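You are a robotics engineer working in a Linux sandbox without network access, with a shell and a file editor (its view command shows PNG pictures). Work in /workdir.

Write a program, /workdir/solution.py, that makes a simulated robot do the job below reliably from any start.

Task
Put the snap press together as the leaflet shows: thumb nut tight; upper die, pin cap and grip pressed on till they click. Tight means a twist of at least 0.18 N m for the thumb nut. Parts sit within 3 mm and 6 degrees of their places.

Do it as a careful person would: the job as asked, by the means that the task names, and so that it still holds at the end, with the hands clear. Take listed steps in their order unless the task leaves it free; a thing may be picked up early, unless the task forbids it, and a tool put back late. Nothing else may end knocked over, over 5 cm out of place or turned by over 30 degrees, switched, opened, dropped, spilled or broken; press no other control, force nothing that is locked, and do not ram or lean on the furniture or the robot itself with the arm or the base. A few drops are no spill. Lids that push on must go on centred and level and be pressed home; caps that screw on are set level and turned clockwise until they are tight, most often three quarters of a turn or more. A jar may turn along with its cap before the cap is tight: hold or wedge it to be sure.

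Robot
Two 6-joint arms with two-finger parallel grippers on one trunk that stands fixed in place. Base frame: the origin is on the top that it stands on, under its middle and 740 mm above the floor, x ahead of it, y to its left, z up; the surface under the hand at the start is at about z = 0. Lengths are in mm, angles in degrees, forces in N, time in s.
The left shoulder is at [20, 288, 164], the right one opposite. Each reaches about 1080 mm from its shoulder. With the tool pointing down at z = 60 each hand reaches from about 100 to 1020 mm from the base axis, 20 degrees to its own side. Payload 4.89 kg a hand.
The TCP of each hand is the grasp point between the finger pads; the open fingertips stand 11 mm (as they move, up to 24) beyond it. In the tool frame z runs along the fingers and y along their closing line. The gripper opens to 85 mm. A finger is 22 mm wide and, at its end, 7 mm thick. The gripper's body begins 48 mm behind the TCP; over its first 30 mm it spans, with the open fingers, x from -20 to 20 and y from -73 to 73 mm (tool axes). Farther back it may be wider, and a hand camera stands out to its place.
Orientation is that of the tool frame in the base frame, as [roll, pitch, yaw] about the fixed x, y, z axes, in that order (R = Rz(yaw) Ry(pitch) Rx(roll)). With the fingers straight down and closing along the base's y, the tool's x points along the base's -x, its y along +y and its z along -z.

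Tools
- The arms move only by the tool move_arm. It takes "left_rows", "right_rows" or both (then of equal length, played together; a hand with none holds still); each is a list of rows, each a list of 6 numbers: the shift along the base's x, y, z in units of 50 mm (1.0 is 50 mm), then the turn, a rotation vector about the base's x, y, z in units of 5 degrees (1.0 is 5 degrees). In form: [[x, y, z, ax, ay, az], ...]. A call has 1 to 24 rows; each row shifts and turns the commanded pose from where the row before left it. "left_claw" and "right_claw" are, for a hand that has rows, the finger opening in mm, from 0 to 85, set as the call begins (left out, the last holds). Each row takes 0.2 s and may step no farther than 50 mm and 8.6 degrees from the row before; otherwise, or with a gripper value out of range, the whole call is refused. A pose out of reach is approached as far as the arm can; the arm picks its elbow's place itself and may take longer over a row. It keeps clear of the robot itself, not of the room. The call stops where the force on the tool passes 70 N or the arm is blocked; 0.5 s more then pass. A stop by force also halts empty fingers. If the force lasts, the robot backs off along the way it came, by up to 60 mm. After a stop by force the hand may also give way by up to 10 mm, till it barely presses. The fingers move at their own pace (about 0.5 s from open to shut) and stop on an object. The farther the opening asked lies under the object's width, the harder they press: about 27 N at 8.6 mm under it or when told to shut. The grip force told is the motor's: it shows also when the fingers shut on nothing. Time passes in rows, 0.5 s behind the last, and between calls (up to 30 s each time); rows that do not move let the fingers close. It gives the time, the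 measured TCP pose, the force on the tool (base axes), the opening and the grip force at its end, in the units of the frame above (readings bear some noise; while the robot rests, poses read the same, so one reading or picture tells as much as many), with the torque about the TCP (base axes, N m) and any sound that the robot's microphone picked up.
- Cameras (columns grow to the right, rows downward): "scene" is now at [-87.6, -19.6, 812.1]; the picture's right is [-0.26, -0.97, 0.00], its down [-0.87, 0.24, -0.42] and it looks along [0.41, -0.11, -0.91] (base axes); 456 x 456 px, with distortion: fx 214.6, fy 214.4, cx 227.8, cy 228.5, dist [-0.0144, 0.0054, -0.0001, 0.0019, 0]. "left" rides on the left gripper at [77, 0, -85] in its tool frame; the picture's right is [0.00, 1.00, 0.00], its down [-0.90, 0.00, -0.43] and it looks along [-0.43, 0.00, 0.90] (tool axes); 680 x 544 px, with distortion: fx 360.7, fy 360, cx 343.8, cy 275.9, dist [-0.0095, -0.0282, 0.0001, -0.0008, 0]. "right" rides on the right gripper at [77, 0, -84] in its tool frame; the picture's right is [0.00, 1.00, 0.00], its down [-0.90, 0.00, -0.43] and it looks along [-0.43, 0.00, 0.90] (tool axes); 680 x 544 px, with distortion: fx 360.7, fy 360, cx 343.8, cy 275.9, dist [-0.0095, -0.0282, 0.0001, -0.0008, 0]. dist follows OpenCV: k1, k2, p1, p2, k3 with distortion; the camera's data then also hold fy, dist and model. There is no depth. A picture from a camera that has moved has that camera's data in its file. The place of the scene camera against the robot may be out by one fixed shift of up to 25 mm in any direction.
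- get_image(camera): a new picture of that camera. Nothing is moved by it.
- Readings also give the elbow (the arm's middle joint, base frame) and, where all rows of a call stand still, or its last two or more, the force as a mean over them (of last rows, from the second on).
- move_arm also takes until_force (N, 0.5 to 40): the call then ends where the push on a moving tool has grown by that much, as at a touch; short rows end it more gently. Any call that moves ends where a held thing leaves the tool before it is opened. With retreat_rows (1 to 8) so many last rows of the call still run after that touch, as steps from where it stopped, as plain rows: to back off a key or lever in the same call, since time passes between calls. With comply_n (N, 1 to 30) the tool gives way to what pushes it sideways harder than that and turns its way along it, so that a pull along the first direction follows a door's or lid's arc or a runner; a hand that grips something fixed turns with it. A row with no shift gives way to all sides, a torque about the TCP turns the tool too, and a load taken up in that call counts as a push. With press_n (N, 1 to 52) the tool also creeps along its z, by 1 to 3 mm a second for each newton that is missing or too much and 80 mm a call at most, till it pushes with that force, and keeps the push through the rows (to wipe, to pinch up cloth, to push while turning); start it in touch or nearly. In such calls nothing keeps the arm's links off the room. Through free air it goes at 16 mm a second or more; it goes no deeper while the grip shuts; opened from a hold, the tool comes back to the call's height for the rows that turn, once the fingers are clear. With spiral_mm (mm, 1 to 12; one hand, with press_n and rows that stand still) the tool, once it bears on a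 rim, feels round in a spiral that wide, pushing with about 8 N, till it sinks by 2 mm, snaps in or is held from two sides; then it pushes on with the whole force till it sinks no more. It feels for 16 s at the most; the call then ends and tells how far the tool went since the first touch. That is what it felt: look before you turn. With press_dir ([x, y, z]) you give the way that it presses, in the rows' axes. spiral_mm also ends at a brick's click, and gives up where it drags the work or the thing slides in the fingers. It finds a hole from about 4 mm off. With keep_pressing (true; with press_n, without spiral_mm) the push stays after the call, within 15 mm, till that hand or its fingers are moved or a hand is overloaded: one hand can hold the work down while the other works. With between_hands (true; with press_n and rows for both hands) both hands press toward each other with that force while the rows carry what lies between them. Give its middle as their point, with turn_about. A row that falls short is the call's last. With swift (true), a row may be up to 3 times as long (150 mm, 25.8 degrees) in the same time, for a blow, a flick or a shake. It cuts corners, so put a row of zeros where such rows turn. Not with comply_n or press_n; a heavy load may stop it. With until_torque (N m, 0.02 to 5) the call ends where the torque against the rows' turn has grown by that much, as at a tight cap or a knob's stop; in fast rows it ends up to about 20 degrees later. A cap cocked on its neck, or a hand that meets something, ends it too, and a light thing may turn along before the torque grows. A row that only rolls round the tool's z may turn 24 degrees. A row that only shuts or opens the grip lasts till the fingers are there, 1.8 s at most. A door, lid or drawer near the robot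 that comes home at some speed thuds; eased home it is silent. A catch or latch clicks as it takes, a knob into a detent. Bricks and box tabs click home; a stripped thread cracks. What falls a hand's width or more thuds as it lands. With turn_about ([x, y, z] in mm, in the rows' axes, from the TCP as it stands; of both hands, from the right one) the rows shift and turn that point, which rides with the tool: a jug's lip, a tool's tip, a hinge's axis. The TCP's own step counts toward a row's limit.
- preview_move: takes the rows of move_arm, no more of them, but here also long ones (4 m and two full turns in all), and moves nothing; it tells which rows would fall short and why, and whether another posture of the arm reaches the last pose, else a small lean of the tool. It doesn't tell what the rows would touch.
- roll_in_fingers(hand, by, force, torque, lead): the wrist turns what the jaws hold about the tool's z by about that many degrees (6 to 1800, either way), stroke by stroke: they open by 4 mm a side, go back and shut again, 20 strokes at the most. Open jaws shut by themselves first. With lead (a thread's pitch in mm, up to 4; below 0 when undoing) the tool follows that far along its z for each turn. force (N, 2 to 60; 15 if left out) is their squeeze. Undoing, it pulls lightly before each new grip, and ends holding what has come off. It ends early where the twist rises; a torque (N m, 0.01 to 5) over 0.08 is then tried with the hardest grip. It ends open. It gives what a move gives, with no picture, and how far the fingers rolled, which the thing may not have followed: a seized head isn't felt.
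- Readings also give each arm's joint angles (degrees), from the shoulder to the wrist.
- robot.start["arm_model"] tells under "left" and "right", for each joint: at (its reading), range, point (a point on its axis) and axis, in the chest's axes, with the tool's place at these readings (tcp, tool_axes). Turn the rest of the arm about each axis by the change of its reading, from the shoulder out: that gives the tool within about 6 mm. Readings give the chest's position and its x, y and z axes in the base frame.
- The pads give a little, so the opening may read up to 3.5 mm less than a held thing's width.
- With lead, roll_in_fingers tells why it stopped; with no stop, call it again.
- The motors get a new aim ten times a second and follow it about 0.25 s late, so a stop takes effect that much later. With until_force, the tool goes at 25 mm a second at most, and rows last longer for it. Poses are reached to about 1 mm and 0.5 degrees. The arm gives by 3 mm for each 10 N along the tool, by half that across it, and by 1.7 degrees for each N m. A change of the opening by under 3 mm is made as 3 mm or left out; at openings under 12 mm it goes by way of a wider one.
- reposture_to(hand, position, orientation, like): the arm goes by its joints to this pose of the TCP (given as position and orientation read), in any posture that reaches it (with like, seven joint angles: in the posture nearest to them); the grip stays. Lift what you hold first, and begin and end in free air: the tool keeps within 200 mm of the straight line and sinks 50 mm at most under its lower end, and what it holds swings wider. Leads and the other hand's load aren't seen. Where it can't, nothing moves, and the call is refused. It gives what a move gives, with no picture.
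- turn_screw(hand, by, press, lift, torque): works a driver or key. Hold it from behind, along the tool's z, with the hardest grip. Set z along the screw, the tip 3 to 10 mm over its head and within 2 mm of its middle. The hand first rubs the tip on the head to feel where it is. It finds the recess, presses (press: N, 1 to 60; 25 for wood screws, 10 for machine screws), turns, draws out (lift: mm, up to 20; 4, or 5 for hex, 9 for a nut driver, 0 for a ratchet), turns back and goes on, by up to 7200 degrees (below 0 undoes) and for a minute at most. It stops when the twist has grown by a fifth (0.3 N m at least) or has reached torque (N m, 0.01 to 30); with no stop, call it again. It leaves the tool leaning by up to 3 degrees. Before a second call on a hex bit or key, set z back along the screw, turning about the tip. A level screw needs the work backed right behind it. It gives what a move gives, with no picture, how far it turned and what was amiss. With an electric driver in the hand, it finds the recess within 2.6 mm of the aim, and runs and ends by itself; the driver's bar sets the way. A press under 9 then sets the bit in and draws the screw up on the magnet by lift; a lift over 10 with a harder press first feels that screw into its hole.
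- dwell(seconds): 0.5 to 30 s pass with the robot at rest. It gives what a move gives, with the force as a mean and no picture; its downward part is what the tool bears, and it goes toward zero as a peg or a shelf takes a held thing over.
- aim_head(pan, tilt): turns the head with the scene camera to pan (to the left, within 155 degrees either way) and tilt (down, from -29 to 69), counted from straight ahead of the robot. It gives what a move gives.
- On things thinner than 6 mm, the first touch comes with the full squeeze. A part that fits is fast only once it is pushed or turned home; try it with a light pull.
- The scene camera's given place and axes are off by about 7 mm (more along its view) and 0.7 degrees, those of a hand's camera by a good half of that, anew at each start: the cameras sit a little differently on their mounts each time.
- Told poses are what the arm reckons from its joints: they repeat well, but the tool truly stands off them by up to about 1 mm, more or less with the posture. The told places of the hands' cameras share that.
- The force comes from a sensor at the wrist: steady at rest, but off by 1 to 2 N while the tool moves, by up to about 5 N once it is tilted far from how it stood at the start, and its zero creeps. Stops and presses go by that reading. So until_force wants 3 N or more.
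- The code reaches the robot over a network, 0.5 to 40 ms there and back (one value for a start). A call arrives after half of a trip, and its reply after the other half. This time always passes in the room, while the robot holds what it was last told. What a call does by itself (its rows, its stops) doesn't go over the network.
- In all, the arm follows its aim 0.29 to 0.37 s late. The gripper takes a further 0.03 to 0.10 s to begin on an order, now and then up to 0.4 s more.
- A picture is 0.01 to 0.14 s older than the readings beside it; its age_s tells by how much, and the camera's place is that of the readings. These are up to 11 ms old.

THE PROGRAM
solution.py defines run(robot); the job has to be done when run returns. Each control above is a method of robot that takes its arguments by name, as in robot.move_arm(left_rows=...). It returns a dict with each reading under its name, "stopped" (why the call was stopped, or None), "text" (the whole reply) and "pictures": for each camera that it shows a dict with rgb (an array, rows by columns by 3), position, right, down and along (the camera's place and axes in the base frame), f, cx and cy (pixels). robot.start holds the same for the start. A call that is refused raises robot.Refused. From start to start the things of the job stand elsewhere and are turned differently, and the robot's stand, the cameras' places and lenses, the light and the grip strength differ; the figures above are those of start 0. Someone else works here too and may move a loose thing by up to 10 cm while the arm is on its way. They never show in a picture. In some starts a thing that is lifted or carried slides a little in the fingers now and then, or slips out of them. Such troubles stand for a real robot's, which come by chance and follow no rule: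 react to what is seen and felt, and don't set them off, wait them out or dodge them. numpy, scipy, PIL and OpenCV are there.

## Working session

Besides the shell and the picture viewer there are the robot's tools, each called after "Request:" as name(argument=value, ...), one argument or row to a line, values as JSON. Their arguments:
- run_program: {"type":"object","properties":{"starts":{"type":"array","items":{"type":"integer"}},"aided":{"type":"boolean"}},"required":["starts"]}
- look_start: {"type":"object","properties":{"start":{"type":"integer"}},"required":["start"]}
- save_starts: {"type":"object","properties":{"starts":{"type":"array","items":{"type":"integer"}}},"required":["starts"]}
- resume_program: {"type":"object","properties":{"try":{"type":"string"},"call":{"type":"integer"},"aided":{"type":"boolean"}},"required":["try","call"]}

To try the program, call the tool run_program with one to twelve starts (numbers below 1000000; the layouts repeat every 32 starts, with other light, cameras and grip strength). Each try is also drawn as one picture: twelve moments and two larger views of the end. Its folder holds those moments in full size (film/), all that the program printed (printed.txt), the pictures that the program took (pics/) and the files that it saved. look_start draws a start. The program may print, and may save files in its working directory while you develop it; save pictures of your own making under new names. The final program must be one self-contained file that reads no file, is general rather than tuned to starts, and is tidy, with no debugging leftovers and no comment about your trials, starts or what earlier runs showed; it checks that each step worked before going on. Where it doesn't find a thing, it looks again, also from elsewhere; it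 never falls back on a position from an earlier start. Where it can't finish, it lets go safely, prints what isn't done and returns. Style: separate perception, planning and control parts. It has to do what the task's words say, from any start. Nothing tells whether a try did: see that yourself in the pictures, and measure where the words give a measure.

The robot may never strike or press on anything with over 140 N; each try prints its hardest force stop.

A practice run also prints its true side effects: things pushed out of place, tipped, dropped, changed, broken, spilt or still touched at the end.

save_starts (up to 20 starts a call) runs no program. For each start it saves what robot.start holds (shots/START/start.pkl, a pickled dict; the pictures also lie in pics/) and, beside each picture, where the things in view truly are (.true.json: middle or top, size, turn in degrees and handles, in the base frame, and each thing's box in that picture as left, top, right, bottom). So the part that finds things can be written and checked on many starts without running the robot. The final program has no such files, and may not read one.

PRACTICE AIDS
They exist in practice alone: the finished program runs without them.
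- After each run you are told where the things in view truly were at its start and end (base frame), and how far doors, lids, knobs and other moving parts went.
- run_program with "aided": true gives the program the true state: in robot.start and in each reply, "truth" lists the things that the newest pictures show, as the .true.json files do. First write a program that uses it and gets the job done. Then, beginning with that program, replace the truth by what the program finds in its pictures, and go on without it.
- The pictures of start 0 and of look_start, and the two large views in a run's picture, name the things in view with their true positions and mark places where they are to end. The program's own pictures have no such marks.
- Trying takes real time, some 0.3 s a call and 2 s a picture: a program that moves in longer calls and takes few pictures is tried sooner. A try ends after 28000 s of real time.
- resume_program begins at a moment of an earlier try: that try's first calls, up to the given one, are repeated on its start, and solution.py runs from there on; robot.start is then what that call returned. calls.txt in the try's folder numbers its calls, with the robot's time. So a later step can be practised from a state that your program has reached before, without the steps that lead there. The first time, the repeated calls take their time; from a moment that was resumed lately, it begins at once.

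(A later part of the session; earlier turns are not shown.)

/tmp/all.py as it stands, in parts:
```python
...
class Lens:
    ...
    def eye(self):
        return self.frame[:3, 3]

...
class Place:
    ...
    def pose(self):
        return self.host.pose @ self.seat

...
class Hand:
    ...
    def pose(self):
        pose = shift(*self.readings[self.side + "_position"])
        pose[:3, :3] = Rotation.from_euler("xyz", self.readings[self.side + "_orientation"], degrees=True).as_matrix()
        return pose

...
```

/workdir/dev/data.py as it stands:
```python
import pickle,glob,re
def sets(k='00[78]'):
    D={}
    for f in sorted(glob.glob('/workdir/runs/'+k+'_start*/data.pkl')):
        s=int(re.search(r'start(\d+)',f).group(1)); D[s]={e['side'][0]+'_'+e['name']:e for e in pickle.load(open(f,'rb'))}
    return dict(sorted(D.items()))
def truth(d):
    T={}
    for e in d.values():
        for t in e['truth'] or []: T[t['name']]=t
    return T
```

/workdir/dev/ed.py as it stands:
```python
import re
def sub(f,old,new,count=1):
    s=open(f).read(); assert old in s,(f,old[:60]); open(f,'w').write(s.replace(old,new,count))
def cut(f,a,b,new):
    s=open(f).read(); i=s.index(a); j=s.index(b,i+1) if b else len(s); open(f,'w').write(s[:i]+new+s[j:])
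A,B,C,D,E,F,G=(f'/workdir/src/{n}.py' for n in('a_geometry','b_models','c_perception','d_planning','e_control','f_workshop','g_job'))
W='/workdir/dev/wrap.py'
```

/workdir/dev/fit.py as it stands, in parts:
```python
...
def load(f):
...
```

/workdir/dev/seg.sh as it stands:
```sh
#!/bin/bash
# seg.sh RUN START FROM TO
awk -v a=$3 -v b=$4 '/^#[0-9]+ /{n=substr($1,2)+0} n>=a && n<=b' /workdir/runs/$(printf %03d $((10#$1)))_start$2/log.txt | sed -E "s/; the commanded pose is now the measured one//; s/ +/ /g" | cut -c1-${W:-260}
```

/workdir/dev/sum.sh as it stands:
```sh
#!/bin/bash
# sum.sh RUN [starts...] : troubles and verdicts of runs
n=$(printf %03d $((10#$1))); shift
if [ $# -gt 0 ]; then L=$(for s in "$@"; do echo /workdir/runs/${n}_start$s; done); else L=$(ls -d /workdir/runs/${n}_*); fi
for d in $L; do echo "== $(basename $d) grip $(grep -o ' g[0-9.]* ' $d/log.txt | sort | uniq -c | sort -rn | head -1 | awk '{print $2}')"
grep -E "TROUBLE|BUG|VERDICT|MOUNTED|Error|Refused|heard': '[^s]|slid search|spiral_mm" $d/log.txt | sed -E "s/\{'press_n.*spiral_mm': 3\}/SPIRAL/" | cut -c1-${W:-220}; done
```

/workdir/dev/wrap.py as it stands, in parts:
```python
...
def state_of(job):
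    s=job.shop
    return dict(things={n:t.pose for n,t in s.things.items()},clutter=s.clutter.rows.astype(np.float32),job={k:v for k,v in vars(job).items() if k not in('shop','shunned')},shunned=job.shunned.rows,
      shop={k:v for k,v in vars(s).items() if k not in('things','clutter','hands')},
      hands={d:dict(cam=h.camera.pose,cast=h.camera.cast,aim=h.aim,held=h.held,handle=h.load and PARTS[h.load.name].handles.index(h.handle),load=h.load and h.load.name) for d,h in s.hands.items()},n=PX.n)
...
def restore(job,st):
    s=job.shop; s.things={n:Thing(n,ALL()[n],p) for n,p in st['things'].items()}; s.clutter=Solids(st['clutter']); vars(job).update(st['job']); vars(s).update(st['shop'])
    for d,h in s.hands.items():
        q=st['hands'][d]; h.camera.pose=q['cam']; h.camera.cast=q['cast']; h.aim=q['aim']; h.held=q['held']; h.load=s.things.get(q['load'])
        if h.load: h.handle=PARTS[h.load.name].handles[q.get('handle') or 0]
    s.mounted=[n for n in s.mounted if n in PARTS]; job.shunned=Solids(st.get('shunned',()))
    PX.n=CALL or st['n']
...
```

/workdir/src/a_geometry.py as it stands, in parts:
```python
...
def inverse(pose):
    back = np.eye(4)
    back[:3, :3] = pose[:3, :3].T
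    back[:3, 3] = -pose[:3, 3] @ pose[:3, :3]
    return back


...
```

```bash
cd /workdir; sed -i "s/if k not in('things','clutter','hands')}/if k not in('things','clutter','hands','ruled_out')}/" dev/wrap.py; sed -i "s/vars(s).update(st\['shop'\])$/vars(s).update(st['shop']); s.ruled_out=collections.defaultdict(list)/" dev/lib.py; W=260 dev/sum.sh 45; tail -1 /tmp/o82_old.txt /tmp/o82_new.txt 2>/dev/null || (tail -n1 /tmp/o82_old.txt; tail -n1 /tmp/o82_new.txt)
```

```text
== 045_start128 grip g27.9
#72 t136 TROUBLE edge guide : the edge guide didn't come with the fingers @ ['step', 'mount', 'fetch', 'pick'] l:[499.4 308.8 400.5] h135 t0 camup o85.2 F[ 0.1  0.1 -0.5] r:[ 296.4 -256.7   96.6] h-67 t22 camup o36.0 F[ 0.   0.1 -0.3]
#96 t164 TROUBLE edge guide : there is no way to take the edge guide @ ['step', 'mount', 'fetch', 'next_move', 'next_move', 'next_move'] l:[311.5 -41.3 297.8] h-75 t20 camdn o85.2 F[0.4 0.1 0.9] r:[ 251.7 -278.2   98.4] h-59 t40 camup o85.2 F[ 0.  -0.8  1.2]
#110 t206 TROUBLE edge guide : there is no way to take the edge guide @ ['step', 'mount', 'fetch', 'next_move', 'next_move', 'next_move', 'next_move'] l:[312.1 -41.6 299.1] h-75 t20 camdn o85.2 F[ 0.2 -0.2  0.3] r:[ 311.1 -386.   138.5] h105 t25 camdn o85.2 F[
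#494 t944    [move_arm] SPIRAL l:p[ 334.9 -163.6   68.4] F[-0.9  3.7 -1.8] T[0.09 0.11 0.11] o18.7 g28.4 stop=stopped in row 2 (left hand): it sank and bears again, or is held from two sides; the commanded pose is now the measured one {'the left tool went sinc
#501 t950 TROUBLE lower die : the lower die doesn't sit at its place @ ['step', 'mount', '_in', 'inspect'] l:[ 352.  -191.2   79.4] h122 t49 camup o27.6 F[-1.7  3.6 -3.9] r:[ 292.6 -168.2  177.3] h15 t30 camdn o84.7 F[-1.2  0.8  1.9]
#609 t1086 TROUBLE lower die : the lower die is not to be found @ ['step', 'mount', 'fetch', 'locate'] l:[359.3 -89.1 251.2] h-141 t20 camdn o85.2 F[0.1 2.4 0.2] r:[ 500.4 -546.7  399.4] h45 t0 camdn o84.7 F[-0.5  0.2 -0.7]
#609 t1086 MOUNTED 2
#610 t1086 VERDICT press [328.0, -116.0, 98.0] -90.0 {'guide': 0.0, 'b nut': 0.3, 'r die': 238.3, 'shing': 364.2, 'pring': 239.2, 'ram': 334.8, 'lever': 285.9, 't pin': 292.4, 'n cap': 384.3, ' grip': 330.7}
    log('TROUBLE',*[x for x in a[:1] if isinstance(x,str)],':',e,'@',[x.name for x in traceback.extract_tb(e.__traceback__) if x.name not in('g','attempt')],*[f'{d[0]}:{h.pose[:3,3]} {dsc(h.pose)} o{h.opening} F{h.force}' for d,h in JOB.shop.hands.items()]); m
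_pickle.PicklingError: Can't pickle <class '<run_path>.Thing'>: import of module '<run_path>' failed
== 045_start130 grip g32.4
#77 t131 TROUBLE edge guide : the part has slipped out of the fingers @ ['step', 'mount', 'line_up', 'travel', 'goes', 'crosses', 'follow', 'play', 'drive'] l:[500.  359.2 399.5] h-90 t0 camup o85.2 F[ 0.5 -0.9  0. ] r:[ 466.8 -301.6  174.9] h34 t24 camdn o0.0
#230 t373 TROUBLE edge guide : the edge guide is not to be found @ ['step', 'mount', 'fetch', 'locate'] l:[346.8 428.4 120.4] h90 t25 camdn o85.2 F[ 1.1 -0.4 -1.4] r:[ 500.7 -500.8  399.4] h-135 t0 camup o85.2 F[ 0.1  0.3 -0.1]
#230 t373 MOUNTED 0
#231 t373 VERDICT press [330.0, -70.0, 98.0] -90.0 {'guide': 303.8, 'b nut': 325.1, 'r die': 250.3, 'shing': 296.5, 'pring': 221.6, 'ram': 338.2, 'lever': 292.1, 't pin': 283.9, 'n cap': 354.8, ' grip': 287.8}
    log('TROUBLE',*[x for x in a[:1] if isinstance(x,str)],':',e,'@',[x.name for x in traceback.extract_tb(e.__traceback__) if x.name not in('g','attempt')],*[f'{d[0]}:{h.pose[:3,3]} {dsc(h.pose)} o{h.opening} F{h.force}' for d,h in JOB.shop.hands.items()]); m
_pickle.PicklingError: Can't pickle <class '<run_path>.Thing'>: import of module '<run_path>' failed
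== 045_start131 grip g25.4
#188 t338   slid search 2s [ 0.42 -2.32 -0.62  1.15 -0.36 -0.89]
#243 t424    [move_arm] SPIRAL l:p[256.1  30.6  67.4] F[ 1.3 -0.1 -0.2] T[0.15 0.15 0.07] o28.1 g25.8 stop=stopped in row 2 (left hand): it sank and bears again, or is held from two sides; the commanded pose is now the measured one {'the left tool went since t
#741 t1222   slid search 2s [-1.79 -1.11 -0.08 -0.01  1.03  1.21]
#883 t1436 MOUNTED 11
#884 t1436 VERDICT press [329.0, 30.0, 98.0] -90.0 {'guide': 0.0, 'b nut': 1.0, 'r die': 1.0, 'shing': 1.1, 'pring': 1.0, 'ram': 1.0, 'lever': 1.8, 't pin': 0.5, 'n cap': 0.5, ' grip': 1.0}
== 045_start132 grip g35.8
#345 t587 TROUBLE lower die : the lower die can't be lined up as it is held @ ['step', 'mount', 'line_up'] l:[337.6 -15.8  82.9] h130 t60 camup o18.8 F[-3.3  5.  -2.7] r:[291.1 -15.3 173.7] h15 t30 camdn o85.2 F[ 0.3 -0.4  1.2]
#397 t659   slid search 2s [-0.77 -0.02 -0.52 -0.01  0.99 -0.02]
#625 t1011   slid search 2s [-1.68 -0.1  -0.04  0.03 -2.48  0.05]
#738 t1169   slid search 2s [-0.7  -0.36 -0.87  0.05  0.22  0.08]
#886 t1423 TROUBLE lever grip : the lever grip can't be lined up as it is held @ ['step', 'mount', 'line_up'] l:[229.6 -46.6 311.9] h-45 t60 camdn o85.2 F[ 1.5 -3.6  0.5] r:[ 332.3 -128.5  236.1] h-104 t45 camup o22.4 F[-0.2  1.1 -1.7]
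#896 t1438 TROUBLE lever grip : the right arm finds no free way @ ['step', 'mount', 'line_up', 'travel', 'travel'] l:[500.2 460.5 399.9] h116 t0 camup o85.2 F[ 0.3  0.  -2.3] r:[ 332.  -163.3  235.7] h-104 t45 camup o22.4 F[-0.4  1.5 -1.9]
#911 t1466 TROUBLE lever grip : the right arm stopped in row 19 (right hand): the force on the tool passed its limit at 72 N (the readings are from after the stop); the commanded pose is now the measured one @ ['step', 'mount', 'fetch', 'locate', 'by_score', '
#911 t1466 MOUNTED 10
#912 t1466 VERDICT press [343.0, 19.0, 98.0] -98.0 {'guide': 1.0, 'b nut': 0.6, 'r die': 0.7, 'shing': 0.5, 'pring': 0.7, 'ram': 0.7, 'lever': 1.9, 't pin': 1.5, 'n cap': 2.0, ' grip': 242.0}
    log('TROUBLE',*[x for x in a[:1] if isinstance(x,str)],':',e,'@',[x.name for x in traceback.extract_tb(e.__traceback__) if x.name not in('g','attempt')],*[f'{d[0]}:{h.pose[:3,3]} {dsc(h.pose)} o{h.opening} F{h.force}' for d,h in JOB.shop.hands.items()]); m
_pickle.PicklingError: Can't pickle <class '<run_path>.Thing'>: import of module '<run_path>' failed
== 045_start136 grip g41.9
#328 t564   slid search 2s [-0.57 -0.04 -0.9   0.01 -0.22  0.02]
#563 t911   slid search 2s [ 0.79  0.03  0.79 -0.03  0.21  0.01]
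#822 t1298 MOUNTED 11
#823 t1298 VERDICT press [329.0, -21.0, 98.0] -90.0 {'guide': 1.0, 'b nut': 0.3, 'r die': 1.0, 'shing': 1.1, 'pring': 0.0, 'ram': 1.0, 'lever': 0.5, 't pin': 0.5, 'n cap': 0.5, ' grip': 1.0}
== 045_start137 grip g39.0
#339 t608    [move_arm] SPIRAL l:p[ 334.5 -166.3   67.7] F[ 9.7 -1.3  5.7] T[-0.1  -0.17 -0.05] o18.7 g39.2 stop= {'the left tool went since the first touch': [-0.5, -0.9, -0.9]}
#346 t615 TROUBLE lower die : the lower die doesn't sit at its place @ ['step', 'mount', '_in', 'inspect'] l:[ 355.7 -193.7   76.9] h130 t50 camup o27.6 F[-0.6  0.1  0.4] r:[ 253.  -135.6   92.2] h-15 t45 camup o85.3 F[ 0.2 -0.6  0.7]
#590 t978   slid search 2s [ 2.44  0.27 -0.03 -0.15 -3.07 -0.26]
#658 t1069   slid search 3s [-0.77  0.7  -0.7   0.19 -0.17  0.18]
#713 t1155   slid search 2s [-2.03 -0.69 -0.82  0.08  1.45  0.71]
#855 t1402 MOUNTED 11
#856 t1402 VERDICT press [327.0, -120.0, 98.0] -91.0 {'guide': 0.1, 'b nut': 1.3, 'r die': 1.9, 'shing': 1.2, 'pring': 1.2, 'ram': 1.2, 'lever': 1.5, 't pin': 0.7, 'n cap': 0.5, ' grip': 1.0}
== 045_start138 grip g22.1
#88 t153   slid search 3s [-0.86 -1.79 -0.19  0.33  0.16 -0.51]
#137 t244   slid search 3s [ 0.33  0.04  0.82  0.06 -0.14  0.03]
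#525 t888 TROUBLE upper die : the part has slipped out of the fingers @ ['step', 'mount', 'fetch', 'lay_down', 'travel', 'goes', 'crosses', 'follow', 'play', 'drive'] l:[250.  193.2 120.4] h113 t42 camup o0.0 F[-1.5 -0.8 -1.2] r:[405.6 -97.5 220.2] h150 t60 ca
#609 t1044   slid search 3s [-1.16 -0.23 -0.93 -0.03  0.05  0.26]
#711 t1187 TROUBLE pivot pin : the part has slipped out of the fingers @ ['step', 'mount', 'fetch', 'pick', 'feel', 'line', 'play', 'drive'] l:[328.9  50.3 201.6] h-90 t75 camup o85.0 F[1. 0. 2.] r:[ 270.1 -230.   104.1] h170 t40 camup o0.0 F[ 0.6 -0.7 -1.4]
#760 t1257   slid search 2s [-2.73 -0.27  1.35  0.27  0.72  0.27]
#910 t1508 MOUNTED 11
#911 t1508 VERDICT press [329.0, -21.0, 98.0] -90.0 {'guide': 0.0, 'b nut': 0.3, 'r die': 1.0, 'shing': 1.1, 'pring': 1.4, 'ram': 1.0, 'lever': 0.5, 't pin': 0.5, 'n cap': 0.5, ' grip': 1.4}
== 045_start142 grip g28.1
#521 t868   slid search 2s [ 0.54  0.18  2.3  -0.04  0.31 -0.13]
#634 t1034   slid search 3s [-0.9  -0.38 -1.42  0.4  -0.72  0.41]
#748 t1198   slid search 2s [-0.48  0.14  1.56  0.1   0.48  0.69]
#778 t1244 MOUNTED 11
#779 t1244 VERDICT press [329.0, 30.0, 98.0] -90.0 {'guide': 1.0, 'b nut': 1.0, 'r die': 1.0, 'shing': 1.5, 'pring': 1.4, 'ram': 1.4, 'lever': 1.1, 't pin': 0.5, 'n cap': 0.5, ' grip': 2.0}
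== 045_start145 grip g28.1
#503 t814 TROUBLE upper die : the part has slipped out of the fingers @ ['step', 'mount', 'fetch', 'pick', 'feel', 'line', 'play', 'drive'] l:[286.7 121.4  56.4] h150 t60 camup o0.0 F[-1.1 -1.7 -0.3] r:[ 329.9 -191.2  221.4] h90 t60 camup o85.2 F[ 0.1 -2.8  1.
#556 t895   slid search 2s [ 0.61 -0.41  0.03  0.26 -1.97  0.3 ]
#673 t1063   slid search 3s [-0.27  0.95  0.86  1.04 -0.21  0.56]
#735 t1176    [move_arm] SPIRAL r:p[372.2 -37.6 187.5] F[ 8.4  2.1 -0.6] T[ 0.23 -0.18 -0.2 ] o20.1 g28.5 stop= {'the right tool went since the first touch': [-0.8, -1.5, 1.6]}
#822 t1305 MOUNTED 11
#823 t1305 VERDICT press [329.0, -69.0, 98.0] -89.0 {'guide': 0.1, 'b nut': 0.4, 'r die': 0.6, 'shing': 1.1, 'pring': 1.1, 'ram': 1.2, 'lever': 2.0, 't pin': 0.7, 'n cap': 1.0, ' grip': 3.2}
== 045_start157 grip g33.8
#576 t972   slid search 2s [-0.19 -0.06 -2.04 -0.03  1.11  0.09]
#689 t1150    [move_arm] SPIRAL r:p[285.9 -43.6 189.3] F[-2.4 -3.1  4.4] T[0.04 0.43 0.02] o18.9 g33.4 stop=stopped in row 2 (right hand): it sank and bears again, or is held from two sides; the commanded pose is now the measured one {'the right tool went sinc
#750 t1261    [move_arm] SPIRAL r:p[372.4 -38.3 188.2] F[ 0.1  2.6 -1.1] T[-0.18  0.12  0.06] o19.9 g33.8 stop=stopped in row 2 (right hand): it sank and bears again, or is held from two sides; the commanded pose is now the measured one {'the right tool went s
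#836 t1403 MOUNTED 11
#837 t1403 VERDICT press [329.0, -71.0, 98.0] -90.0 {'guide': 1.0, 'b nut': 0.3, 'r die': 0.0, 'shing': 0.4, 'pring': 1.0, 'ram': 0.0, 'lever': 1.1, 't pin': 0.5, 'n cap': 1.1, ' grip': 2.2}
== 045_start158 grip g39.7
#541 t930   slid search 2s [ 0.86 -0.16 -0.94  0.04 -1.25  0.1 ]
#660 t1114   slid search 3s [-0.75  1.07  0.59 -0.26 -1.05 -0.49]
#785 t1306 TROUBLE lever grip : the press has been moved @ ['step', 'mount', 'line_up', 'measure', 'gauge', 'track_press'] l:[290.5 108.9 398.9] h-61 t10 camdn o85.1 F[-0.4 -0.2 -0.7] r:[ 332.4 -148.2  246.3] h-158 t10 camdn o24.3 F[-1.4 -1.1  0.3]
#815 t1350 TROUBLE lever grip : the press has been moved @ ['step', 'mount', 'line_up', 'measure', 'gauge', 'track_press'] l:[289.9 110.  398.6] h-61 t10 camdn o85.1 F[-0.8 -0.4 -0.5] r:[ 332.  -147.6  246.1] h-156 t10 camdn o24.3 F[-1.3 -0.9  0.5]
#866 t1426 MOUNTED 11
#867 t1426 VERDICT press [329.0, 30.0, 98.0] -90.0 {'guide': 1.4, 'b nut': 0.3, 'r die': 0.0, 'shing': 0.4, 'pring': 1.0, 'ram': 0.0, 'lever': 1.1, 't pin': 0.5, 'n cap': 0.5, ' grip': 2.2}
TOTAL 92 A first 90 A top3 91 B first 82 B top3 87 time 22.921370594397835 16.52684804926748
TOTAL 92 A first 91 A top3 92 B first 81 B top3 86 time 17.417088840318762 12.16551146040792
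```

```bash
cd /workdir; W=420 dev/seg.sh 45 132 840 912; tail -n 75 runs/045_start132/calls.txt | cut -c1-150 | tail -32
```

```text
#852 t1352 press [0.33, 0.43, 0.43] [326.27 30.17 0.5 0. 0.01 2.95] [329.0, 30.0, 98.0]
#852 t1352 gauge 0.75 h-103 t45 camup views 3 d[-1.05 0.27 0.37] r[-0.07 0.34 -0.13] slack [0. 0. 0.] [ 0.37 -0.24 0.86] [ 0.3 -0.05 -0.37] lever grip c[ 327.34 -132.97 219.78] ax[ 0. -0.91 0.42] err[-0.66 0.03 -0.22] tilt 65 | host [ 0.47 30.33 181.15]
#869 t1388 press [0.23, 0.68, 0.69] [328.1 30.02 -0.27 -0.01 0.02 -0.01] [329.0, 30.0, 98.0]
#869 t1388 gauge 0.67 h-99 t44 camup views 3 d[ 0.17 0.09 -0.45] r[-0.04 -0.24 0. ] slack [0. 0. 0.] [-0.07 -0.29 0.3 ] [-0.03 -0.33 0.02] lever grip c[ 335.11 -137.03 216.54] ax[ 0.05 -0.92 0.39] err[-0.89 -0.03 -0.46] tilt 67 | host [ 0.28 35.24 180.92]
#886 t1423 press [0.18, 0.16, 0.0] [327.95 30.1 -0.01 0. 0. -0.32] [329.0, 30.0, 98.0]
#886 t1423 gauge 0.76 h-104 t45 camup views 3 d[-0.04 -0.37 0.4 ] r[0.14 0. 0.07] slack [0. 0. 0.] [0.32 0.43 0.3 ] [0.14 0.28 0.07] lever grip c[ 328.39 -145.06 220.33] ax[-0. -0.91 0.41] err[ 0.39 -0.06 0.33] tilt 66 | host [ -1.11 67.28 180.74]
#886 t1423 TROUBLE lever grip : the lever grip can't be lined up as it is held @ ['step', 'mount', 'line_up'] l:[229.6 -46.6 311.9] h-45 t60 camdn o85.2 F[ 1.5 -3.6 0.5] r:[ 332.3 -128.5 236.1] h-104 t45 camup o22.4 F[-0.2 1.1 -1.7]
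#886 t1423 == state trouble
#894 t1432 press [0.11] [328.19 30.05 0.29 0. 0. 0.16] [329.0, 30.0, 98.0]
#896 t1438 TROUBLE lever grip : the right arm finds no free way @ ['step', 'mount', 'line_up', 'travel', 'travel'] l:[500.2 460.5 399.9] h116 t0 camup o85.2 F[ 0.3 0. -2.3] r:[ 332. -163.3 235.7] h-104 t45 camup o22.4 F[-0.4 1.5 -1.9]
#896 t1438 == state trouble
#903 t1446 press [0.1] [329. 29.99 0.14 0.01 0.01 -0.29] [329.0, 30.0, 98.0]
#907 t1458 [move_arm] {'until_force': 4} r:p[ 276.9 -254.7 40.8] F[ 0.5 -0.8 2.3] T[ 0.05 -0.02 -0.04] o22.4 g35.5 stop=stopped in row 10 (right hand): ASKED 
#907 t1458 slide left -1.16 F[ 0.5 -0.8 2.3] off [ 0.7 -0.5 -1.16 -0.05 -0.11 0.14]
#911 t1466 [move_arm] {} r:p[ 316.3 -151.5 201.3] F[ 0.2 -0.2 0.9] T[ 0. 0.05 -0.02] o40.0 g0.1 stop=stopped in row 19 (right hand): the force on the tool passed its limit at 72 N (the readings are from after the stop) {'stops so far': '1, the hardest at 72 N'}
#911 t1466 TROUBLE lever grip : the right arm stopped in row 19 (right hand): the force on the tool passed its limit at 72 N (the readings are from after the stop) @ ['step', 'mount', 'fetch', 'locate', 'by_score', 'finds', 'close_ups', 'look_at', 'look_from', 'crosses', 'follow', 'play', 'drive'] l:[478.3 104. 239.1] h-165 t50 camup o85.2 F[-1.6 2.8 -3.2] r:[ 316.3 -151.5 201.3] h85 t12 camup o40.0 F[ 0.2 -0.2 0.9]
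#911 t1466 MOUNTED 10
#912 t1466 VERDICT press [343.0, 19.0, 98.0] -98.0 {'guide': 1.0, 'b nut': 0.6, 'r die': 0.7, 'shing': 0.5, 'pring': 0.7, 'ram': 0.7, 'lever': 1.9, 't pin': 1.5, 'n cap': 2.0, ' grip': 242.0}
#912 t1466 ^
 File "solution.py", line 2751, in attempt
 log('TROUBLE',*[x for x in a[:1] if isinstance(x,str)],':',e,'@',[x.name for x in traceback.extract_tb(e.__traceback__) if x.name not in('g','attempt')],*[f'{d[0]}:{h.pose[:3,3]} {dsc(h.pose)} o{h.opening} F{h.force}' for d,h in JOB.shop.hands.items()]); mark('trouble'); FAILS.append(e)
 ~~~~^^^^^^^^^^^
 File "solution.py", line 2681, in mark
 pickle.dump(state_of(JOB),open(f'state{PX.n}.pkl','wb')); log('== state',label)
 ~~~~~~~~~~~^^^^^^^^^^^^^^^^^^^^^^^^^^^^^^^^^^^^^^^^^^^^^
_pickle.PicklingError: Can't pickle <class '<run_path>.Thing'>: import of module '<run_path>' failed

#912 t1466 end
881 1412.0 s get_image
882 1413.0 s move_arm
883 1421.2 s preview_move
884 1422.5 s move_arm
885 1423.3 s move_arm
886 1423.3 s get_image
887 1424.9 s move_arm
888 1425.8 s move_arm
889 1427.0 s move_arm
890 1429.1 s move_arm
891 1429.6 s preview_move
892 1431.7 s move_arm
893 1432.5 s move_arm
894 1432.5 s get_image
895 1433.4 s preview_move
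896 1438.3 s move_arm
897 1439.8 s move_arm
898 1441.0 s move_arm
899 1442.5 s move_arm
900 1442.8 s preview_move
901 1445.3 s move_arm
902 1446.1 s move_arm
903 1446.1 s get_image
904 1449.1 s preview_move
905 1454.6 s move_arm
906 1455.6 s move_arm
907 1458.4 s move_arm
908 1459.5 s move_arm
909 1461.8 s move_arm
910 1462.2 s preview_move
911 1466.5 s move_arm
912 1466.5 s get_image
```

View /workdir/runs/045_start132/film.png

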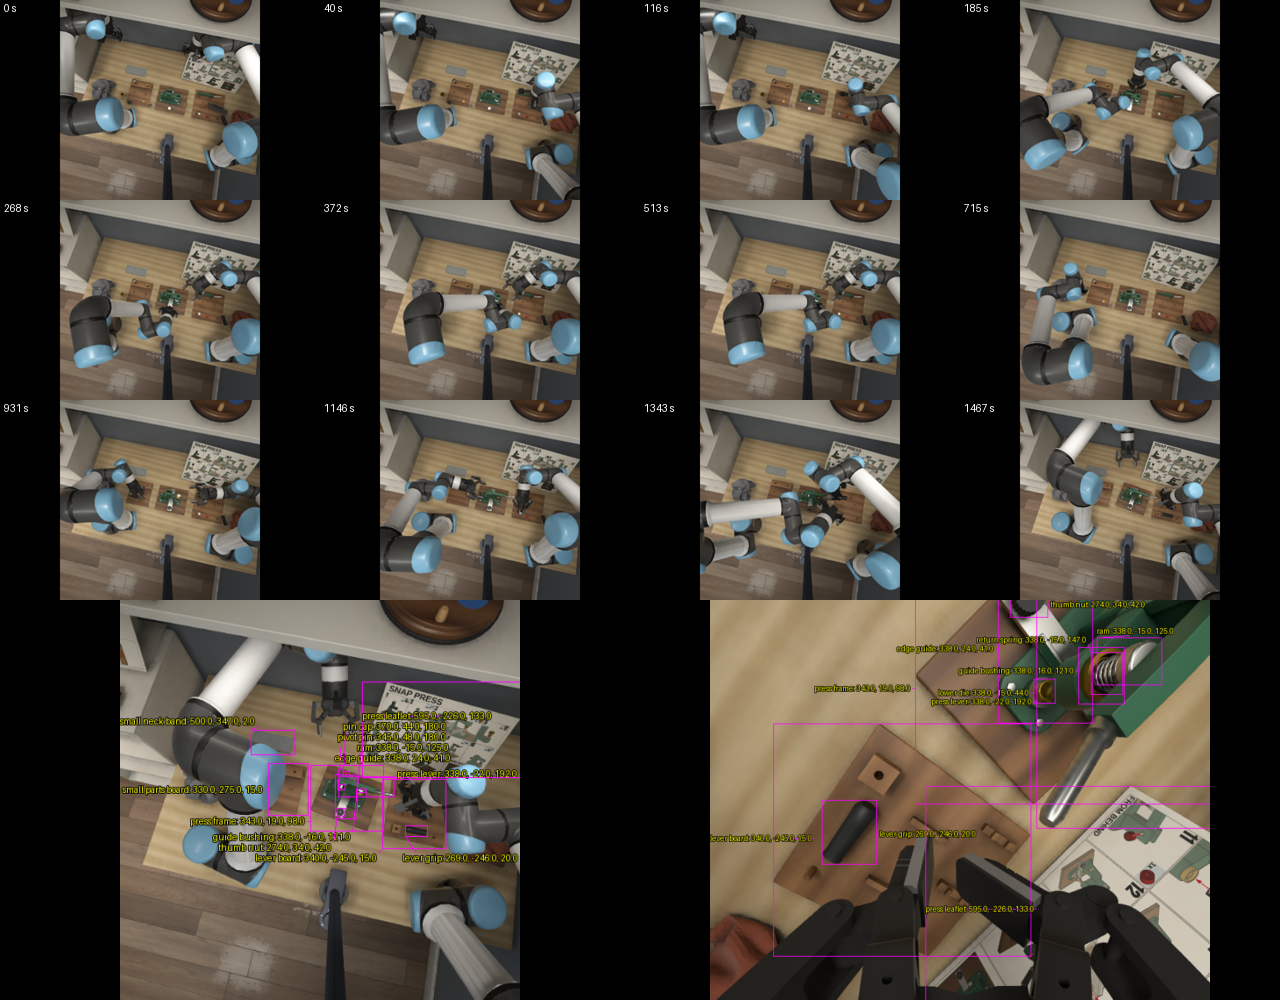

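```bash
cd /workdir; grep -n -A8 "^def inverse" src/a_geometry.py; python3 - <<'E'
import pickle,glob,re,numpy as np
for run in ('045_start132','045_start158','045_start136','044_start99','045_start128'):
    fs=sorted(glob.glob(f'/workdir/runs/{run}/state*.pkl'),key=lambda f:int(re.findall(r'state(\d+)',f)[0]))
    print(run)
    for f in fs[::4]+fs[-3:]:
        try: st=pickle.load(open(f,'rb'))
        except Exception: continue
        e={n:np.abs(p[:3,:3].T@p[:3,:3]-np.eye(3)).max() for n,p in st['things'].items()}
        print('  ',st['n'],{n:f'{e[n]:.0e}' for n in ('press','small board','lever board','press lever','edge guide') if n in e})
E
```

```text
44:def inverse(pose):
45-    back = np.eye(4)
46-    back[:3, :3] = pose[:3, :3].T
47-    back[:3, 3] = -pose[:3, 3] @ pose[:3, :3]
48-    return back
49-
50-
51-def carry(pose, points):
52-    return np.asarray(points, float) @ pose[:3, :3].T + pose[:3, 3]
045_start132
   54 {'press': '5e-15', 'small board': '8e-16', 'lever board': '1e-15', 'press lever': '1e-15', 'edge guide': '5e-15'}
   301 {'press': '6e-13', 'small board': '2e-15', 'lever board': '3e-15', 'press lever': '1e-15', 'edge guide': '5e-13'}
   405 {'press': '1e-10', 'small board': '2e-14', 'lever board': '3e-15', 'press lever': '1e-15', 'edge guide': '1e-10'}
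   504 {'press': '1e-08', 'small board': '2e-13', 'lever board': '3e-15', 'press lever': '1e-15', 'edge guide': '1e-08'}
   612 {'press': '1e-07', 'small board': '5e-12', 'lever board': '3e-15', 'press lever': '1e-15', 'edge guide': '1e-07'}
   721 {'press': '1e-05', 'small board': '5e-12', 'lever board': '3e-14', 'press lever': '1e-14', 'edge guide': '1e-05'}
   837 {'press': '1e-03', 'small board': '5e-12', 'lever board': '3e-13', 'press lever': '1e-03', 'edge guide': '1e-03'}
   886 {'press': '2e+00', 'small board': '5e-12', 'lever board': '3e-13', 'press lever': '6e-01', 'edge guide': '2e+00'}
   896 {'press': '8e+00', 'small board': '5e-12', 'lever board': '3e-13', 'press lever': '4e+00', 'edge guide': '8e+00'}
045_start158
   54 {'press': '5e-15', 'small board': '7e-16', 'lever board': '7e-16', 'press lever': '7e-16', 'edge guide': '4e-15'}
   280 {'press': '5e-13', 'small board': '2e-15', 'lever board': '2e-15', 'press lever': '7e-16', 'edge guide': '5e-13'}
   371 {'press': '5e-11', 'small board': '2e-14', 'lever board': '2e-15', 'press lever': '7e-16', 'edge guide': '5e-11'}
   474 {'press': '5e-09', 'small board': '1e-13', 'lever board': '2e-15', 'press lever': '7e-16', 'edge guide': '5e-09'}
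   591 {'press': '5e-08', 'small board': '1e-12', 'lever board': '6e-15', 'press lever': '6e-15', 'edge guide': '5e-08'}
   696 {'press': '5e-06', 'small board': '1e-12', 'lever board': '5e-14', 'press lever': '5e-06', 'edge guide': '5e-06'}
   815 {'press': '4e-04', 'small board': '1e-12', 'lever board': '2e-13', 'press lever': '4e-04', 'edge guide': '4e-04'}
   785 {'press': '1e-04', 'small board': '1e-12', 'lever board': '2e-13', 'press lever': '1e-04', 'edge guide': '1e-04'}
   815 {'press': '4e-04', 'small board': '1e-12', 'lever board': '2e-13', 'press lever': '4e-04', 'edge guide': '4e-04'}
   860 {'press': '8e-03', 'small board': '1e-12', 'lever board': '2e-13', 'press lever': '8e-03', 'edge guide': '8e-03'}
045_start136
   54 {'press': '6e-15', 'small board': '7e-16', 'lever board': '1e-16', 'press lever': '1e-16', 'edge guide': '5e-15'}
   285 {'press': '6e-13', 'small board': '1e-14', 'lever board': '2e-19', 'press lever': '1e-16', 'edge guide': '6e-13'}
   391 {'press': '6e-11', 'small board': '1e-13', 'lever board': '2e-19', 'press lever': '1e-16', 'edge guide': '6e-11'}
   484 {'press': '6e-09', 'small board': '1e-12', 'lever board': '2e-19', 'press lever': '1e-16', 'edge guide': '6e-09'}
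   612 {'press': '6e-08', 'small board': '3e-11', 'lever board': '2e-16', 'press lever': '5e-15', 'edge guide': '6e-08'}
   711 {'press': '6e-06', 'small board': '3e-11', 'lever board': '2e-15', 'press lever': '5e-06', 'edge guide': '6e-06'}
   753 {'press': '6e-05', 'small board': '3e-11', 'lever board': '2e-15', 'press lever': '6e-05', 'edge guide': '6e-05'}
   776 {'press': '6e-05', 'small board': '3e-11', 'lever board': '6e-15', 'press lever': '6e-05', 'edge guide': '6e-05'}
   816 {'press': '6e-04', 'small board': '3e-11', 'lever board': '6e-15', 'press lever': '6e-04', 'edge guide': '6e-04'}
044_start99
   54 {'press': '1e-15', 'small board': '8e-20', 'lever board': '2e-15', 'press lever': '2e-15', 'edge guide': '9e-16'}
   680 {'press': '2e-14', 'small board': '7e-16', 'lever board': '1e-15', 'press lever': '1e-15', 'edge guide': '1e-11'}
   1249 {'press': '6e-13', 'small board': '2e-15', 'lever board': '2e-15', 'press lever': '2e-15', 'edge guide': '1e-13'}
   911 {'press': '7e-14', 'small board': '7e-16', 'lever board': '1e-15', 'press lever': '1e-15', 'edge guide': '1e-11'}
   1117 {'press': '3e-13', 'small board': '2e-15', 'lever board': '2e-15', 'press lever': '2e-15', 'edge guide': '1e-13'}
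   1249 {'press': '6e-13', 'small board': '2e-15', 'lever board': '2e-15', 'press lever': '2e-15', 'edge guide': '1e-13'}
045_start128
   50 {'press': '1e-15', 'small board': '7e-16', 'press lever': '9e-16', 'edge guide': '4e-15'}
   177 {'press': '2e-14', 'small board': '5e-19', 'lever board': '2e-15', 'press lever': '4e-16', 'edge guide': '2e-12'}
   451 {'press': '2e-12', 'small board': '9e-16', 'lever board': '2e-15', 'press lever': '4e-16', 'edge guide': '2e-12'}
   472 {'press': '2e-12', 'small board': '2e-15', 'lever board': '2e-15', 'press lever': '4e-16', 'edge guide': '2e-12'}
   501 {'press': '2e-11', 'small board': '2e-15', 'lever board': '2e-15', 'press lever': '4e-16', 'edge guide': '2e-11'}
```

```bash
cd /workdir; python3 - <<'E'
exec(open('/workdir/dev/ed.py').read())
sub(A,'''def inverse(pose):
    back = np.eye(4)
    back[:3, :3] = pose[:3, :3].T
    back[:3, 3] = -pose[:3, 3] @ pose[:3, :3]
    return back
''','''def inverse(pose):
    return np.linalg.inv(pose)
''')
E
sed -n 1,100p src/a_geometry.py; W=400 dev/seg.sh 45 128 451 560
```

```text
"""Puts the snap press together as its leaflet shows.

Lengths are in mm, angles in degrees, forces in N.  A pose is a 4 x 4 matrix.
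The file has five parts: geometry and models, perception, planning, control,
and the job itself.
"""
import collections
import copy
import functools
import itertools
import math
from dataclasses import dataclass, field, replace

import cv2
import numpy as np
from scipy.spatial.transform import Rotation


class Trouble(Exception):
    """A step went wrong in a way that another attempt may put right."""


# =============================================================================
# Geometry and models
# =============================================================================

SAME = np.eye(4)
UP = np.array([0.0, 0.0, 1.0])


def shift(x, y, z):
    pose = np.eye(4)
    pose[:3, 3] = x, y, z
    return pose


def turn(x, y, z):
    """The pose that turns by this rotation vector."""
    pose = np.eye(4)
    pose[:3, :3] = cv2.Rodrigues(np.radians(np.array([x, y, z], float)))[0]
    return pose


def inverse(pose):
    return np.linalg.inv(pose)


def carry(pose, points):
    return np.asarray(points, float) @ pose[:3, :3].T + pose[:3, 3]


def placed(pose, balls):
    return np.hstack([carry(pose, balls[:, :3]), balls[:, 3:]])


def cross(a, b):
    return np.array([a[1] * b[2] - a[2] * b[1], a[2] * b[0] - a[0] * b[2], a[0] * b[1] - a[1] * b[0]])


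def unit(vector):
    vector = np.asarray(vector, float)
    return vector / (np.linalg.norm(vector, axis=-1, keepdims=True) + 1e-12)


def rotation_vector(pose):
    return Rotation.from_matrix(pose[:3, :3]).as_rotvec(degrees=True)


def angle_between(a, b):
    return math.degrees(math.acos(np.clip(unit(a) @ unit(b), -1, 1)))


def pointing(axis):
    """The least turn that takes z to this direction."""
    hinge = cross(UP, unit(axis))
    hinge = unit(hinge) if np.linalg.norm(hinge) > 1e-9 else np.array([1.0, 0, 0])
    return turn(*hinge * angle_between(UP, axis))


def leaning(heading, tilt, roll=0):
    """A tool orientation: z points down, tilted towards the heading.

    With no roll the camera is on the upper side of the hand.
    """
    return turn(0, 0, heading) @ turn(0, -tilt, 0) @ turn(180, 0, 0) @ turn(0, 0, roll)


def between(a, b, share):
    """The pose at this share of the straight way from a to b."""
    pose = turn(*share * rotation_vector(b @ inverse(a))) @ a
    pose[:3, 3] = a[:3, 3] + share * (b[:3, 3] - a[:3, 3])
    return pose


def spread(low, high, step):
    """Evenly spaced values from low to high, no more than a step apart."""
    return np.linspace(low, high, max(1, math.ceil(abs(high - low) / step - 1e-9)) + 1)


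class Solids:
#451 t878 inspect [0.0, 0.58, 0.61] off [-0.68 -0.18 -0.1 ] thumb nut c[ 259.36 -115.18 42.82] ax[-0. 0. 1.] err[0.36 0.82 0.82] tilt 0
#451 t878 DONE thumb nut
#451 t878 == state thumb nut done
#460 t887 search 0.72 lower die c[406.33 76.24 30.25] ax[0. 0. 1.] err[ 1.33 -0.76 -0.75] tilt 0 2s
#460 t887 plan left w19 to seat tip r4.3 h20.7 pick h161 t50 camup 5s
#465 t897 follow 0.56 d[-0.02 0.18 -0.09] lower die c[406.31 76.42 30.16] ax[ 0. -0. 1.] err[ 1.31 -0.58 -0.84] tilt 0
#469 t902 follow 0.53 d[-0.12 0. -0.07] lower die c[406.2 76.42 30.08] ax[ 0. -0. 1.] err[ 1.2 -0.58 -0.92] tilt 0
#472 t906 picked lower die opening 18.7 cpu 0s
#472 t906 == state picked lower die
#476 t916 [move_arm] {'until_force': 8.00000000002358} l:p[ 337.5 -168.8 84.7] F[-0.7 2.4 -4.2] T[0.06 0.04 0.1 ] o18.7 g27.9 stop=stopped in row 9 (left hand): ASKED 
#489 t930 press [0.58, 0.51, 0.55] [ 329.59 -120.61 1.45 -0.27 0.02 0.33] [329.0, -119.0, 99.0]
#489 t930 gauge 0.54 h120 t50 camup views 3 d[-0.02 0.07 -0.92] r[-0.07 1.26 -0.07] slack [0. 0. 0.] [ 1.45 -0.6 3.09] [0.45 1.11 1.93] lower die c[ 330.52 -158.68 64.4 ] ax[ 0.01 -0.02 1. ] err[ 0.52 -1.68 0.4 ] tilt 0 | host [0. 0. 0.]
#493 t937 [move_arm] {'until_force': 6} l:p[ 335.9 -162.6 75. ] F[-3.2 3.7 -4.9] T[0.09 0.21 0.15] o18.7 g28.0 stop=stopped in row 8 (left hand): ASKED 
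#493 t937 slide left 5.16 F[-3.2 3.7 -4.9] off [-0.73 3.74 5.14 -0.2 0.49 -0.2 ]
#494 t944 [move_arm] {'press_n': 8, 'press_dir': [-0.0004706518118695537, -0.005278116688130669, -0.9999859598869244], 'spiral_mm': 3} l:p[ 334.9 -163.6 68.4] F[-0.9 3.7 -1.8] T[0.09 0.11 0.11] o18.7 g28.4 stop=stopped in row 2 (left hand): it sank and bears again, or is held from two sides {'the left tool went since the first touch': [-0.9, -0.7, -0.1]}
#494 t944 ["left joints allow a turn about the tool's z of: [170.0, -170.0]", 'the left tool went since the first touch: [-0.9, -0.7, -0.1]', 'stopped in row 2 (left hand): it sank and bears again, or is held from two sides']
#495 t945 slide left -1.48 F[-1. 2.9 0. ] off [-0.05 -0.04 -1.48 -0.04 0.06 0.08]
#501 t950 inspect [0.35, 0.49] off [-3.22 2.98 -0.86] lower die c[ 326.7 -152.6 44.33] ax[-0.01 -0. 1. ] err[-0.3 -1.6 0.33] tilt 0
#501 t950 TROUBLE lower die : the lower die doesn't sit at its place @ ['step', 'mount', '_in', 'inspect'] l:[ 352. -191.2 79.4] h122 t49 camup o27.6 F[-1.7 3.6 -3.9] r:[ 292.6 -168.2 177.3] h15 t30 camdn o84.7 F[-1.2 0.8 1.9]
#501 t950 == state trouble
#508 t959 press [0.67] [ 327.92 -116.36 0.09 -0.03 0. 0.06] [328.0, -116.0, 98.0]
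#518 t980 search 0.32 lower die c[ 324.44 -151.61 40.93] ax[-0.01 -0. 1. ] err[-2.56 -0.61 -3.07] tilt 0 0s
#528 t991 search 0.37 lower die c[ 326.02 -150.83 42.78] ax[ 0. -0. 1.] err[-0.98 0.17 -1.22] tilt 0 0s
#528 t991 search nothing lower die
#551 t1016 search 0.51 lower die c[331.67 197.87 11.79] ax[-0. -0. 1.] err[ 4.67 348.87 -32.21] tilt 0 5s
#559 t1032 search 0.30 lower die c[332.16 203.4 13.85] ax[-0. -0. 1.] err[ 5.16 354.4 -30.15] tilt 0 0s
```

```bash
cd /workdir; W=400 dev/seg.sh 45 137 305 400; echo; W=400 dev/seg.sh 45 132 301 405
```

```text
#306 t543 search 0.75 lower die c[379.37 69.3 30.16] ax[ 0. -0. 1.] err[-0.63 -1.7 -0.84] tilt 0 1s
#306 t543 plan left w19 to seat tip r4.3 h20.7 pick h170 t50 camup 3s
#311 t551 follow 0.58 d[ 0.28 -0.28 -0.1 ] lower die c[379.65 69.02 30.06] ax[ 0. -0. 1.] err[-0.35 -1.98 -0.94] tilt 0
#315 t555 follow 0.54 d[-0.05 0.23 0.16] lower die c[379.61 69.24 30.22] ax[ 0. -0. 1.] err[-0.39 -1.76 -0.78] tilt 0
#318 t560 picked lower die opening 18.7 cpu 0s
#318 t560 == state picked lower die
#334 t584 press [0.55, 0.65, 0.57] [ 329.12 -122.03 0.36 0. 0.02 0.07] [329.0, -121.0, 98.0]
#334 t584 gauge 0.61 h130 t50 camup views 3 d[-0.19 -0.34 -1.11] r[0.09 1.37 0.07] slack [0. 0. 0.] [0.66 0.84 1.01] [ 0.41 -1.84 -0.25] lower die c[ 330.5 -156.33 59.71] ax[ 0.02 -0.02 1. ] err[ 0.5 -1.33 -0.29] tilt 2 | host [0. 0. 0.]
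#338 t590 [move_arm] {'until_force': 6} l:p[ 335.5 -165. 83. ] F[ 0.2 -0.7 -4. ] T[-0.1 0.06 0. ] o18.7 g38.5 stop=stopped in row 3 (left hand): ASKED 
#338 t590 slide left 14.21 F[ 0.2 -0.7 -4. ] off [-2.08 1.43 14.21 0.24 0.17 0.1 ]
#339 t608 [move_arm] {'press_n': 8, 'press_dir': [-0.0003736137753385672, 0.00017512649567646488, -0.9999999148716627], 'spiral_mm': 3} l:p[ 334.5 -166.3 67.7] F[ 9.7 -1.3 5.7] T[-0.1 -0.17 -0.05] o18.7 g39.2 stop= {'the left tool went since the first touch': [-0.5, -0.9, -0.9]}
#339 t608 ["left joints allow a turn about the tool's z of: [170.0, -170.0]", 'the left tool went since the first touch: [-0.5, -0.9, -0.9]']
#340 t609 slide left -1.07 F[ 8.2 0.3 10.6] off [ 0. 0.08 -1.07 0.1 0.18 -0.12]
#346 t615 inspect [0.4, 0.42] off [-2.34 1.15 -3.93] lower die c[ 326.98 -155.93 39.99] ax[-0.01 -0.02 1. ] err[ 0.98 -0.93 -4.01] tilt 0
#346 t615 TROUBLE lower die : the lower die doesn't sit at its place @ ['step', 'mount', '_in', 'inspect'] l:[ 355.7 -193.7 76.9] h130 t50 camup o27.6 F[-0.6 0.1 0.4] r:[ 253. -135.6 92.2] h-15 t45 camup o85.3 F[ 0.2 -0.6 0.7]
#346 t615 == state trouble
#353 t625 press [0.68] [ 326.92 -121.36 -0.03 -0.01 0. -0.61] [327.0, -120.0, 98.0]
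#362 t636 search 0.42 lower die c[ 324.56 -155.92 43.3 ] ax[-0. -0. 1.] err[-1.44 -0.92 -0.7 ] tilt 0 0s
#372 t648 search 0.44 lower die c[ 324.62 -156.17 42.97] ax[-0. -0. 1.] err[-1.38 -1.17 -1.03] tilt 0 0s
#372 t648 DONE lower die
#372 t648 == state lower die done
#380 t657 search 0.74 guide bushing c[340.23 246.91 18.25] ax[ 0. -0. 1.] err[ 0.23 -1.09 -0.75] tilt 0 2s
#380 t657 plan left w30.5 to seat tip r0.0 h29.0 pick h90 t0 camup 1s
#385 t666 follow 0.63 d[-0.55 -0.13 0.36] guide bushing c[339.68 246.77 18.61] ax[-0. 0. 1.] err[-0.32 -1.23 -0.39] tilt 0
#389 t670 follow 0.60 d[-0.19 -0.05 0.38] guide bushing c[339.49 246.72 18.98] ax[-0. 0. 1.] err[-0.51 -1.28 -0.02] tilt 0
#392 t674 picked guide bushing opening 29.6 cpu 0s
#392 t674 == state picked guide bushing

#301 t517 inspect [0.63, 0.54] off [-0.13 0.19 -0.14] thumb nut c[258.48 34.68 43.05] ax[-0. 0. 1.] err[-0.52 -0.32 1.05] tilt 0
#301 t517 DONE thumb nut
#301 t517 == state thumb nut done
#311 t530 search 0.80 lower die c[388.83 229.94 30.61] ax[-0. -0. 1.] err[-1.17 -0.06 -0.39] tilt 0 1s
#311 t530 plan left w19 to seat tip r7.0 h22.1 pick h150 t60 camup 2s
#317 t542 follow 0.54 d[ 0.57 -0.17 -0.7 ] lower die c[389.4 229.77 29.91] ax[-0. 0. 1.] err[-0.6 -0.23 -1.09] tilt 0
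#323 t550 follow 0.50 d[ 0.24 -0.19 -0.16] lower die c[389.64 229.59 29.75] ax[-0. 0. 1.] err[-0.36 -0.41 -1.25] tilt 0
#326 t554 picked lower die opening 18.8 cpu 1s
#326 t554 == state picked lower die
#345 t587 press [0.62, 0.53, 0.52] [328.86 28.7 -0.05 0.02 0.03 0.06] [329.0, 30.0, 98.0]
#345 t587 gauge 0.48 h130 t60 camup views 3 d[-5.67 -0.22 2.38] r[ 0.08 -0.31 0.07] slack [0. 0. 0.] [-0.36 -0.4 1.01] [-0.45 0.29 1.3 ] lower die c[329.15 -5.91 54.29] ax[0. 0. 1.] err[ 0.15 -0.91 0.29] tilt 2 | host [0. 0. 0.]
#345 t587 TROUBLE lower die : the lower die can't be lined up as it is held @ ['step', 'mount', 'line_up'] l:[337.6 -15.8 82.9] h130 t60 camup o18.8 F[-3.3 5. -2.7] r:[291.1 -15.3 173.7] h15 t30 camdn o85.2 F[ 0.3 -0.4 1.2]
#345 t587 == state trouble
#353 t599 press [0.53] [328.56 30.09 0.13 -0. 0. -0.13] [329.0, 30.0, 98.0]
#357 t610 [move_arm] {'until_force': 4} l:p[402. 222.8 59.6] F[-3.5 4.4 -1.5] T[-0.11 0.01 0.3 ] o18.8 g36.0 stop=stopped in row 3 (left hand): ASKED 
#357 t610 slide left 7.28 F[-3.5 4.4 -1.5] off [ 0.36 -0.34 7.28 -0.05 -0.09 0. ]
#369 t621 search 0.78 lower die c[390.34 229.47 30.37] ax[-0. 0. 1.] err[ 0.34 -0.53 -0.63] tilt 0 1s
#369 t621 plan left w19 to seat tip r7.0 h22.1 pick h150 t60 camup 1s
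#374 t628 follow 0.62 d[ 0.01 -0.2 0.07] lower die c[390.35 229.26 30.44] ax[ 0. -0. 1.] err[ 0.35 -0.74 -0.56] tilt 0
#378 t633 follow 0.52 d[-0.08 -0.08 0.04] lower die c[390.27 229.19 30.48] ax[ 0. -0. 1.] err[ 0.27 -0.81 -0.52] tilt 0
#381 t637 picked lower die opening 18.8 cpu 0s
#381 t637 == state picked lower die
#397 t659 press [0.62, 0.54, 0.52] [328.85 28.75 -0.05 0.02 0.03 0.04] [329.0, 30.0, 98.0]
#397 t659 slid search 2s [-0.77 -0.02 -0.52 -0.01 0.99 -0.02]
#397 t659 gauge 0.48 h130 t60 camup views 3 d[-0.65 -0.06 -0.12] r[-0.01 1.63 -0.01] slack [0. 0. 0.] [-0.33 -0.4 1.07] [-0.31 0.45 1.32] lower die c[328.97 -5.93 59.56] ax[ 0.02 -0.02 1. ] err[ 0.97 -0.93 -0.44] tilt 0 | host [0. 0. 0.]
#399 t665 [move_arm] {'until_force': 6} l:p[336.8 -15.3 66.9] F[-3.2 4.9 -0.9] T[-0.13 -0.05 0.15] o18.8 g35.8 stop=stopped in row 8 (left hand): ASKED 
#399 t665 slide left 0.10 F[-3.2 4.9 -0.9] off [ 0.32 0.02 0.1 0.15 0.09 -0.28]
#405 t670 inspect [0.5, 0.39] off [-0.39 0.12 0.4 ] lower die c[328.59 -6.15 43.76] ax[ 0. -0.01 1. ] err[-0.41 -1.15 -0.24] tilt 0
#405 t670 DONE lower die
#405 t670 == state lower die done
```

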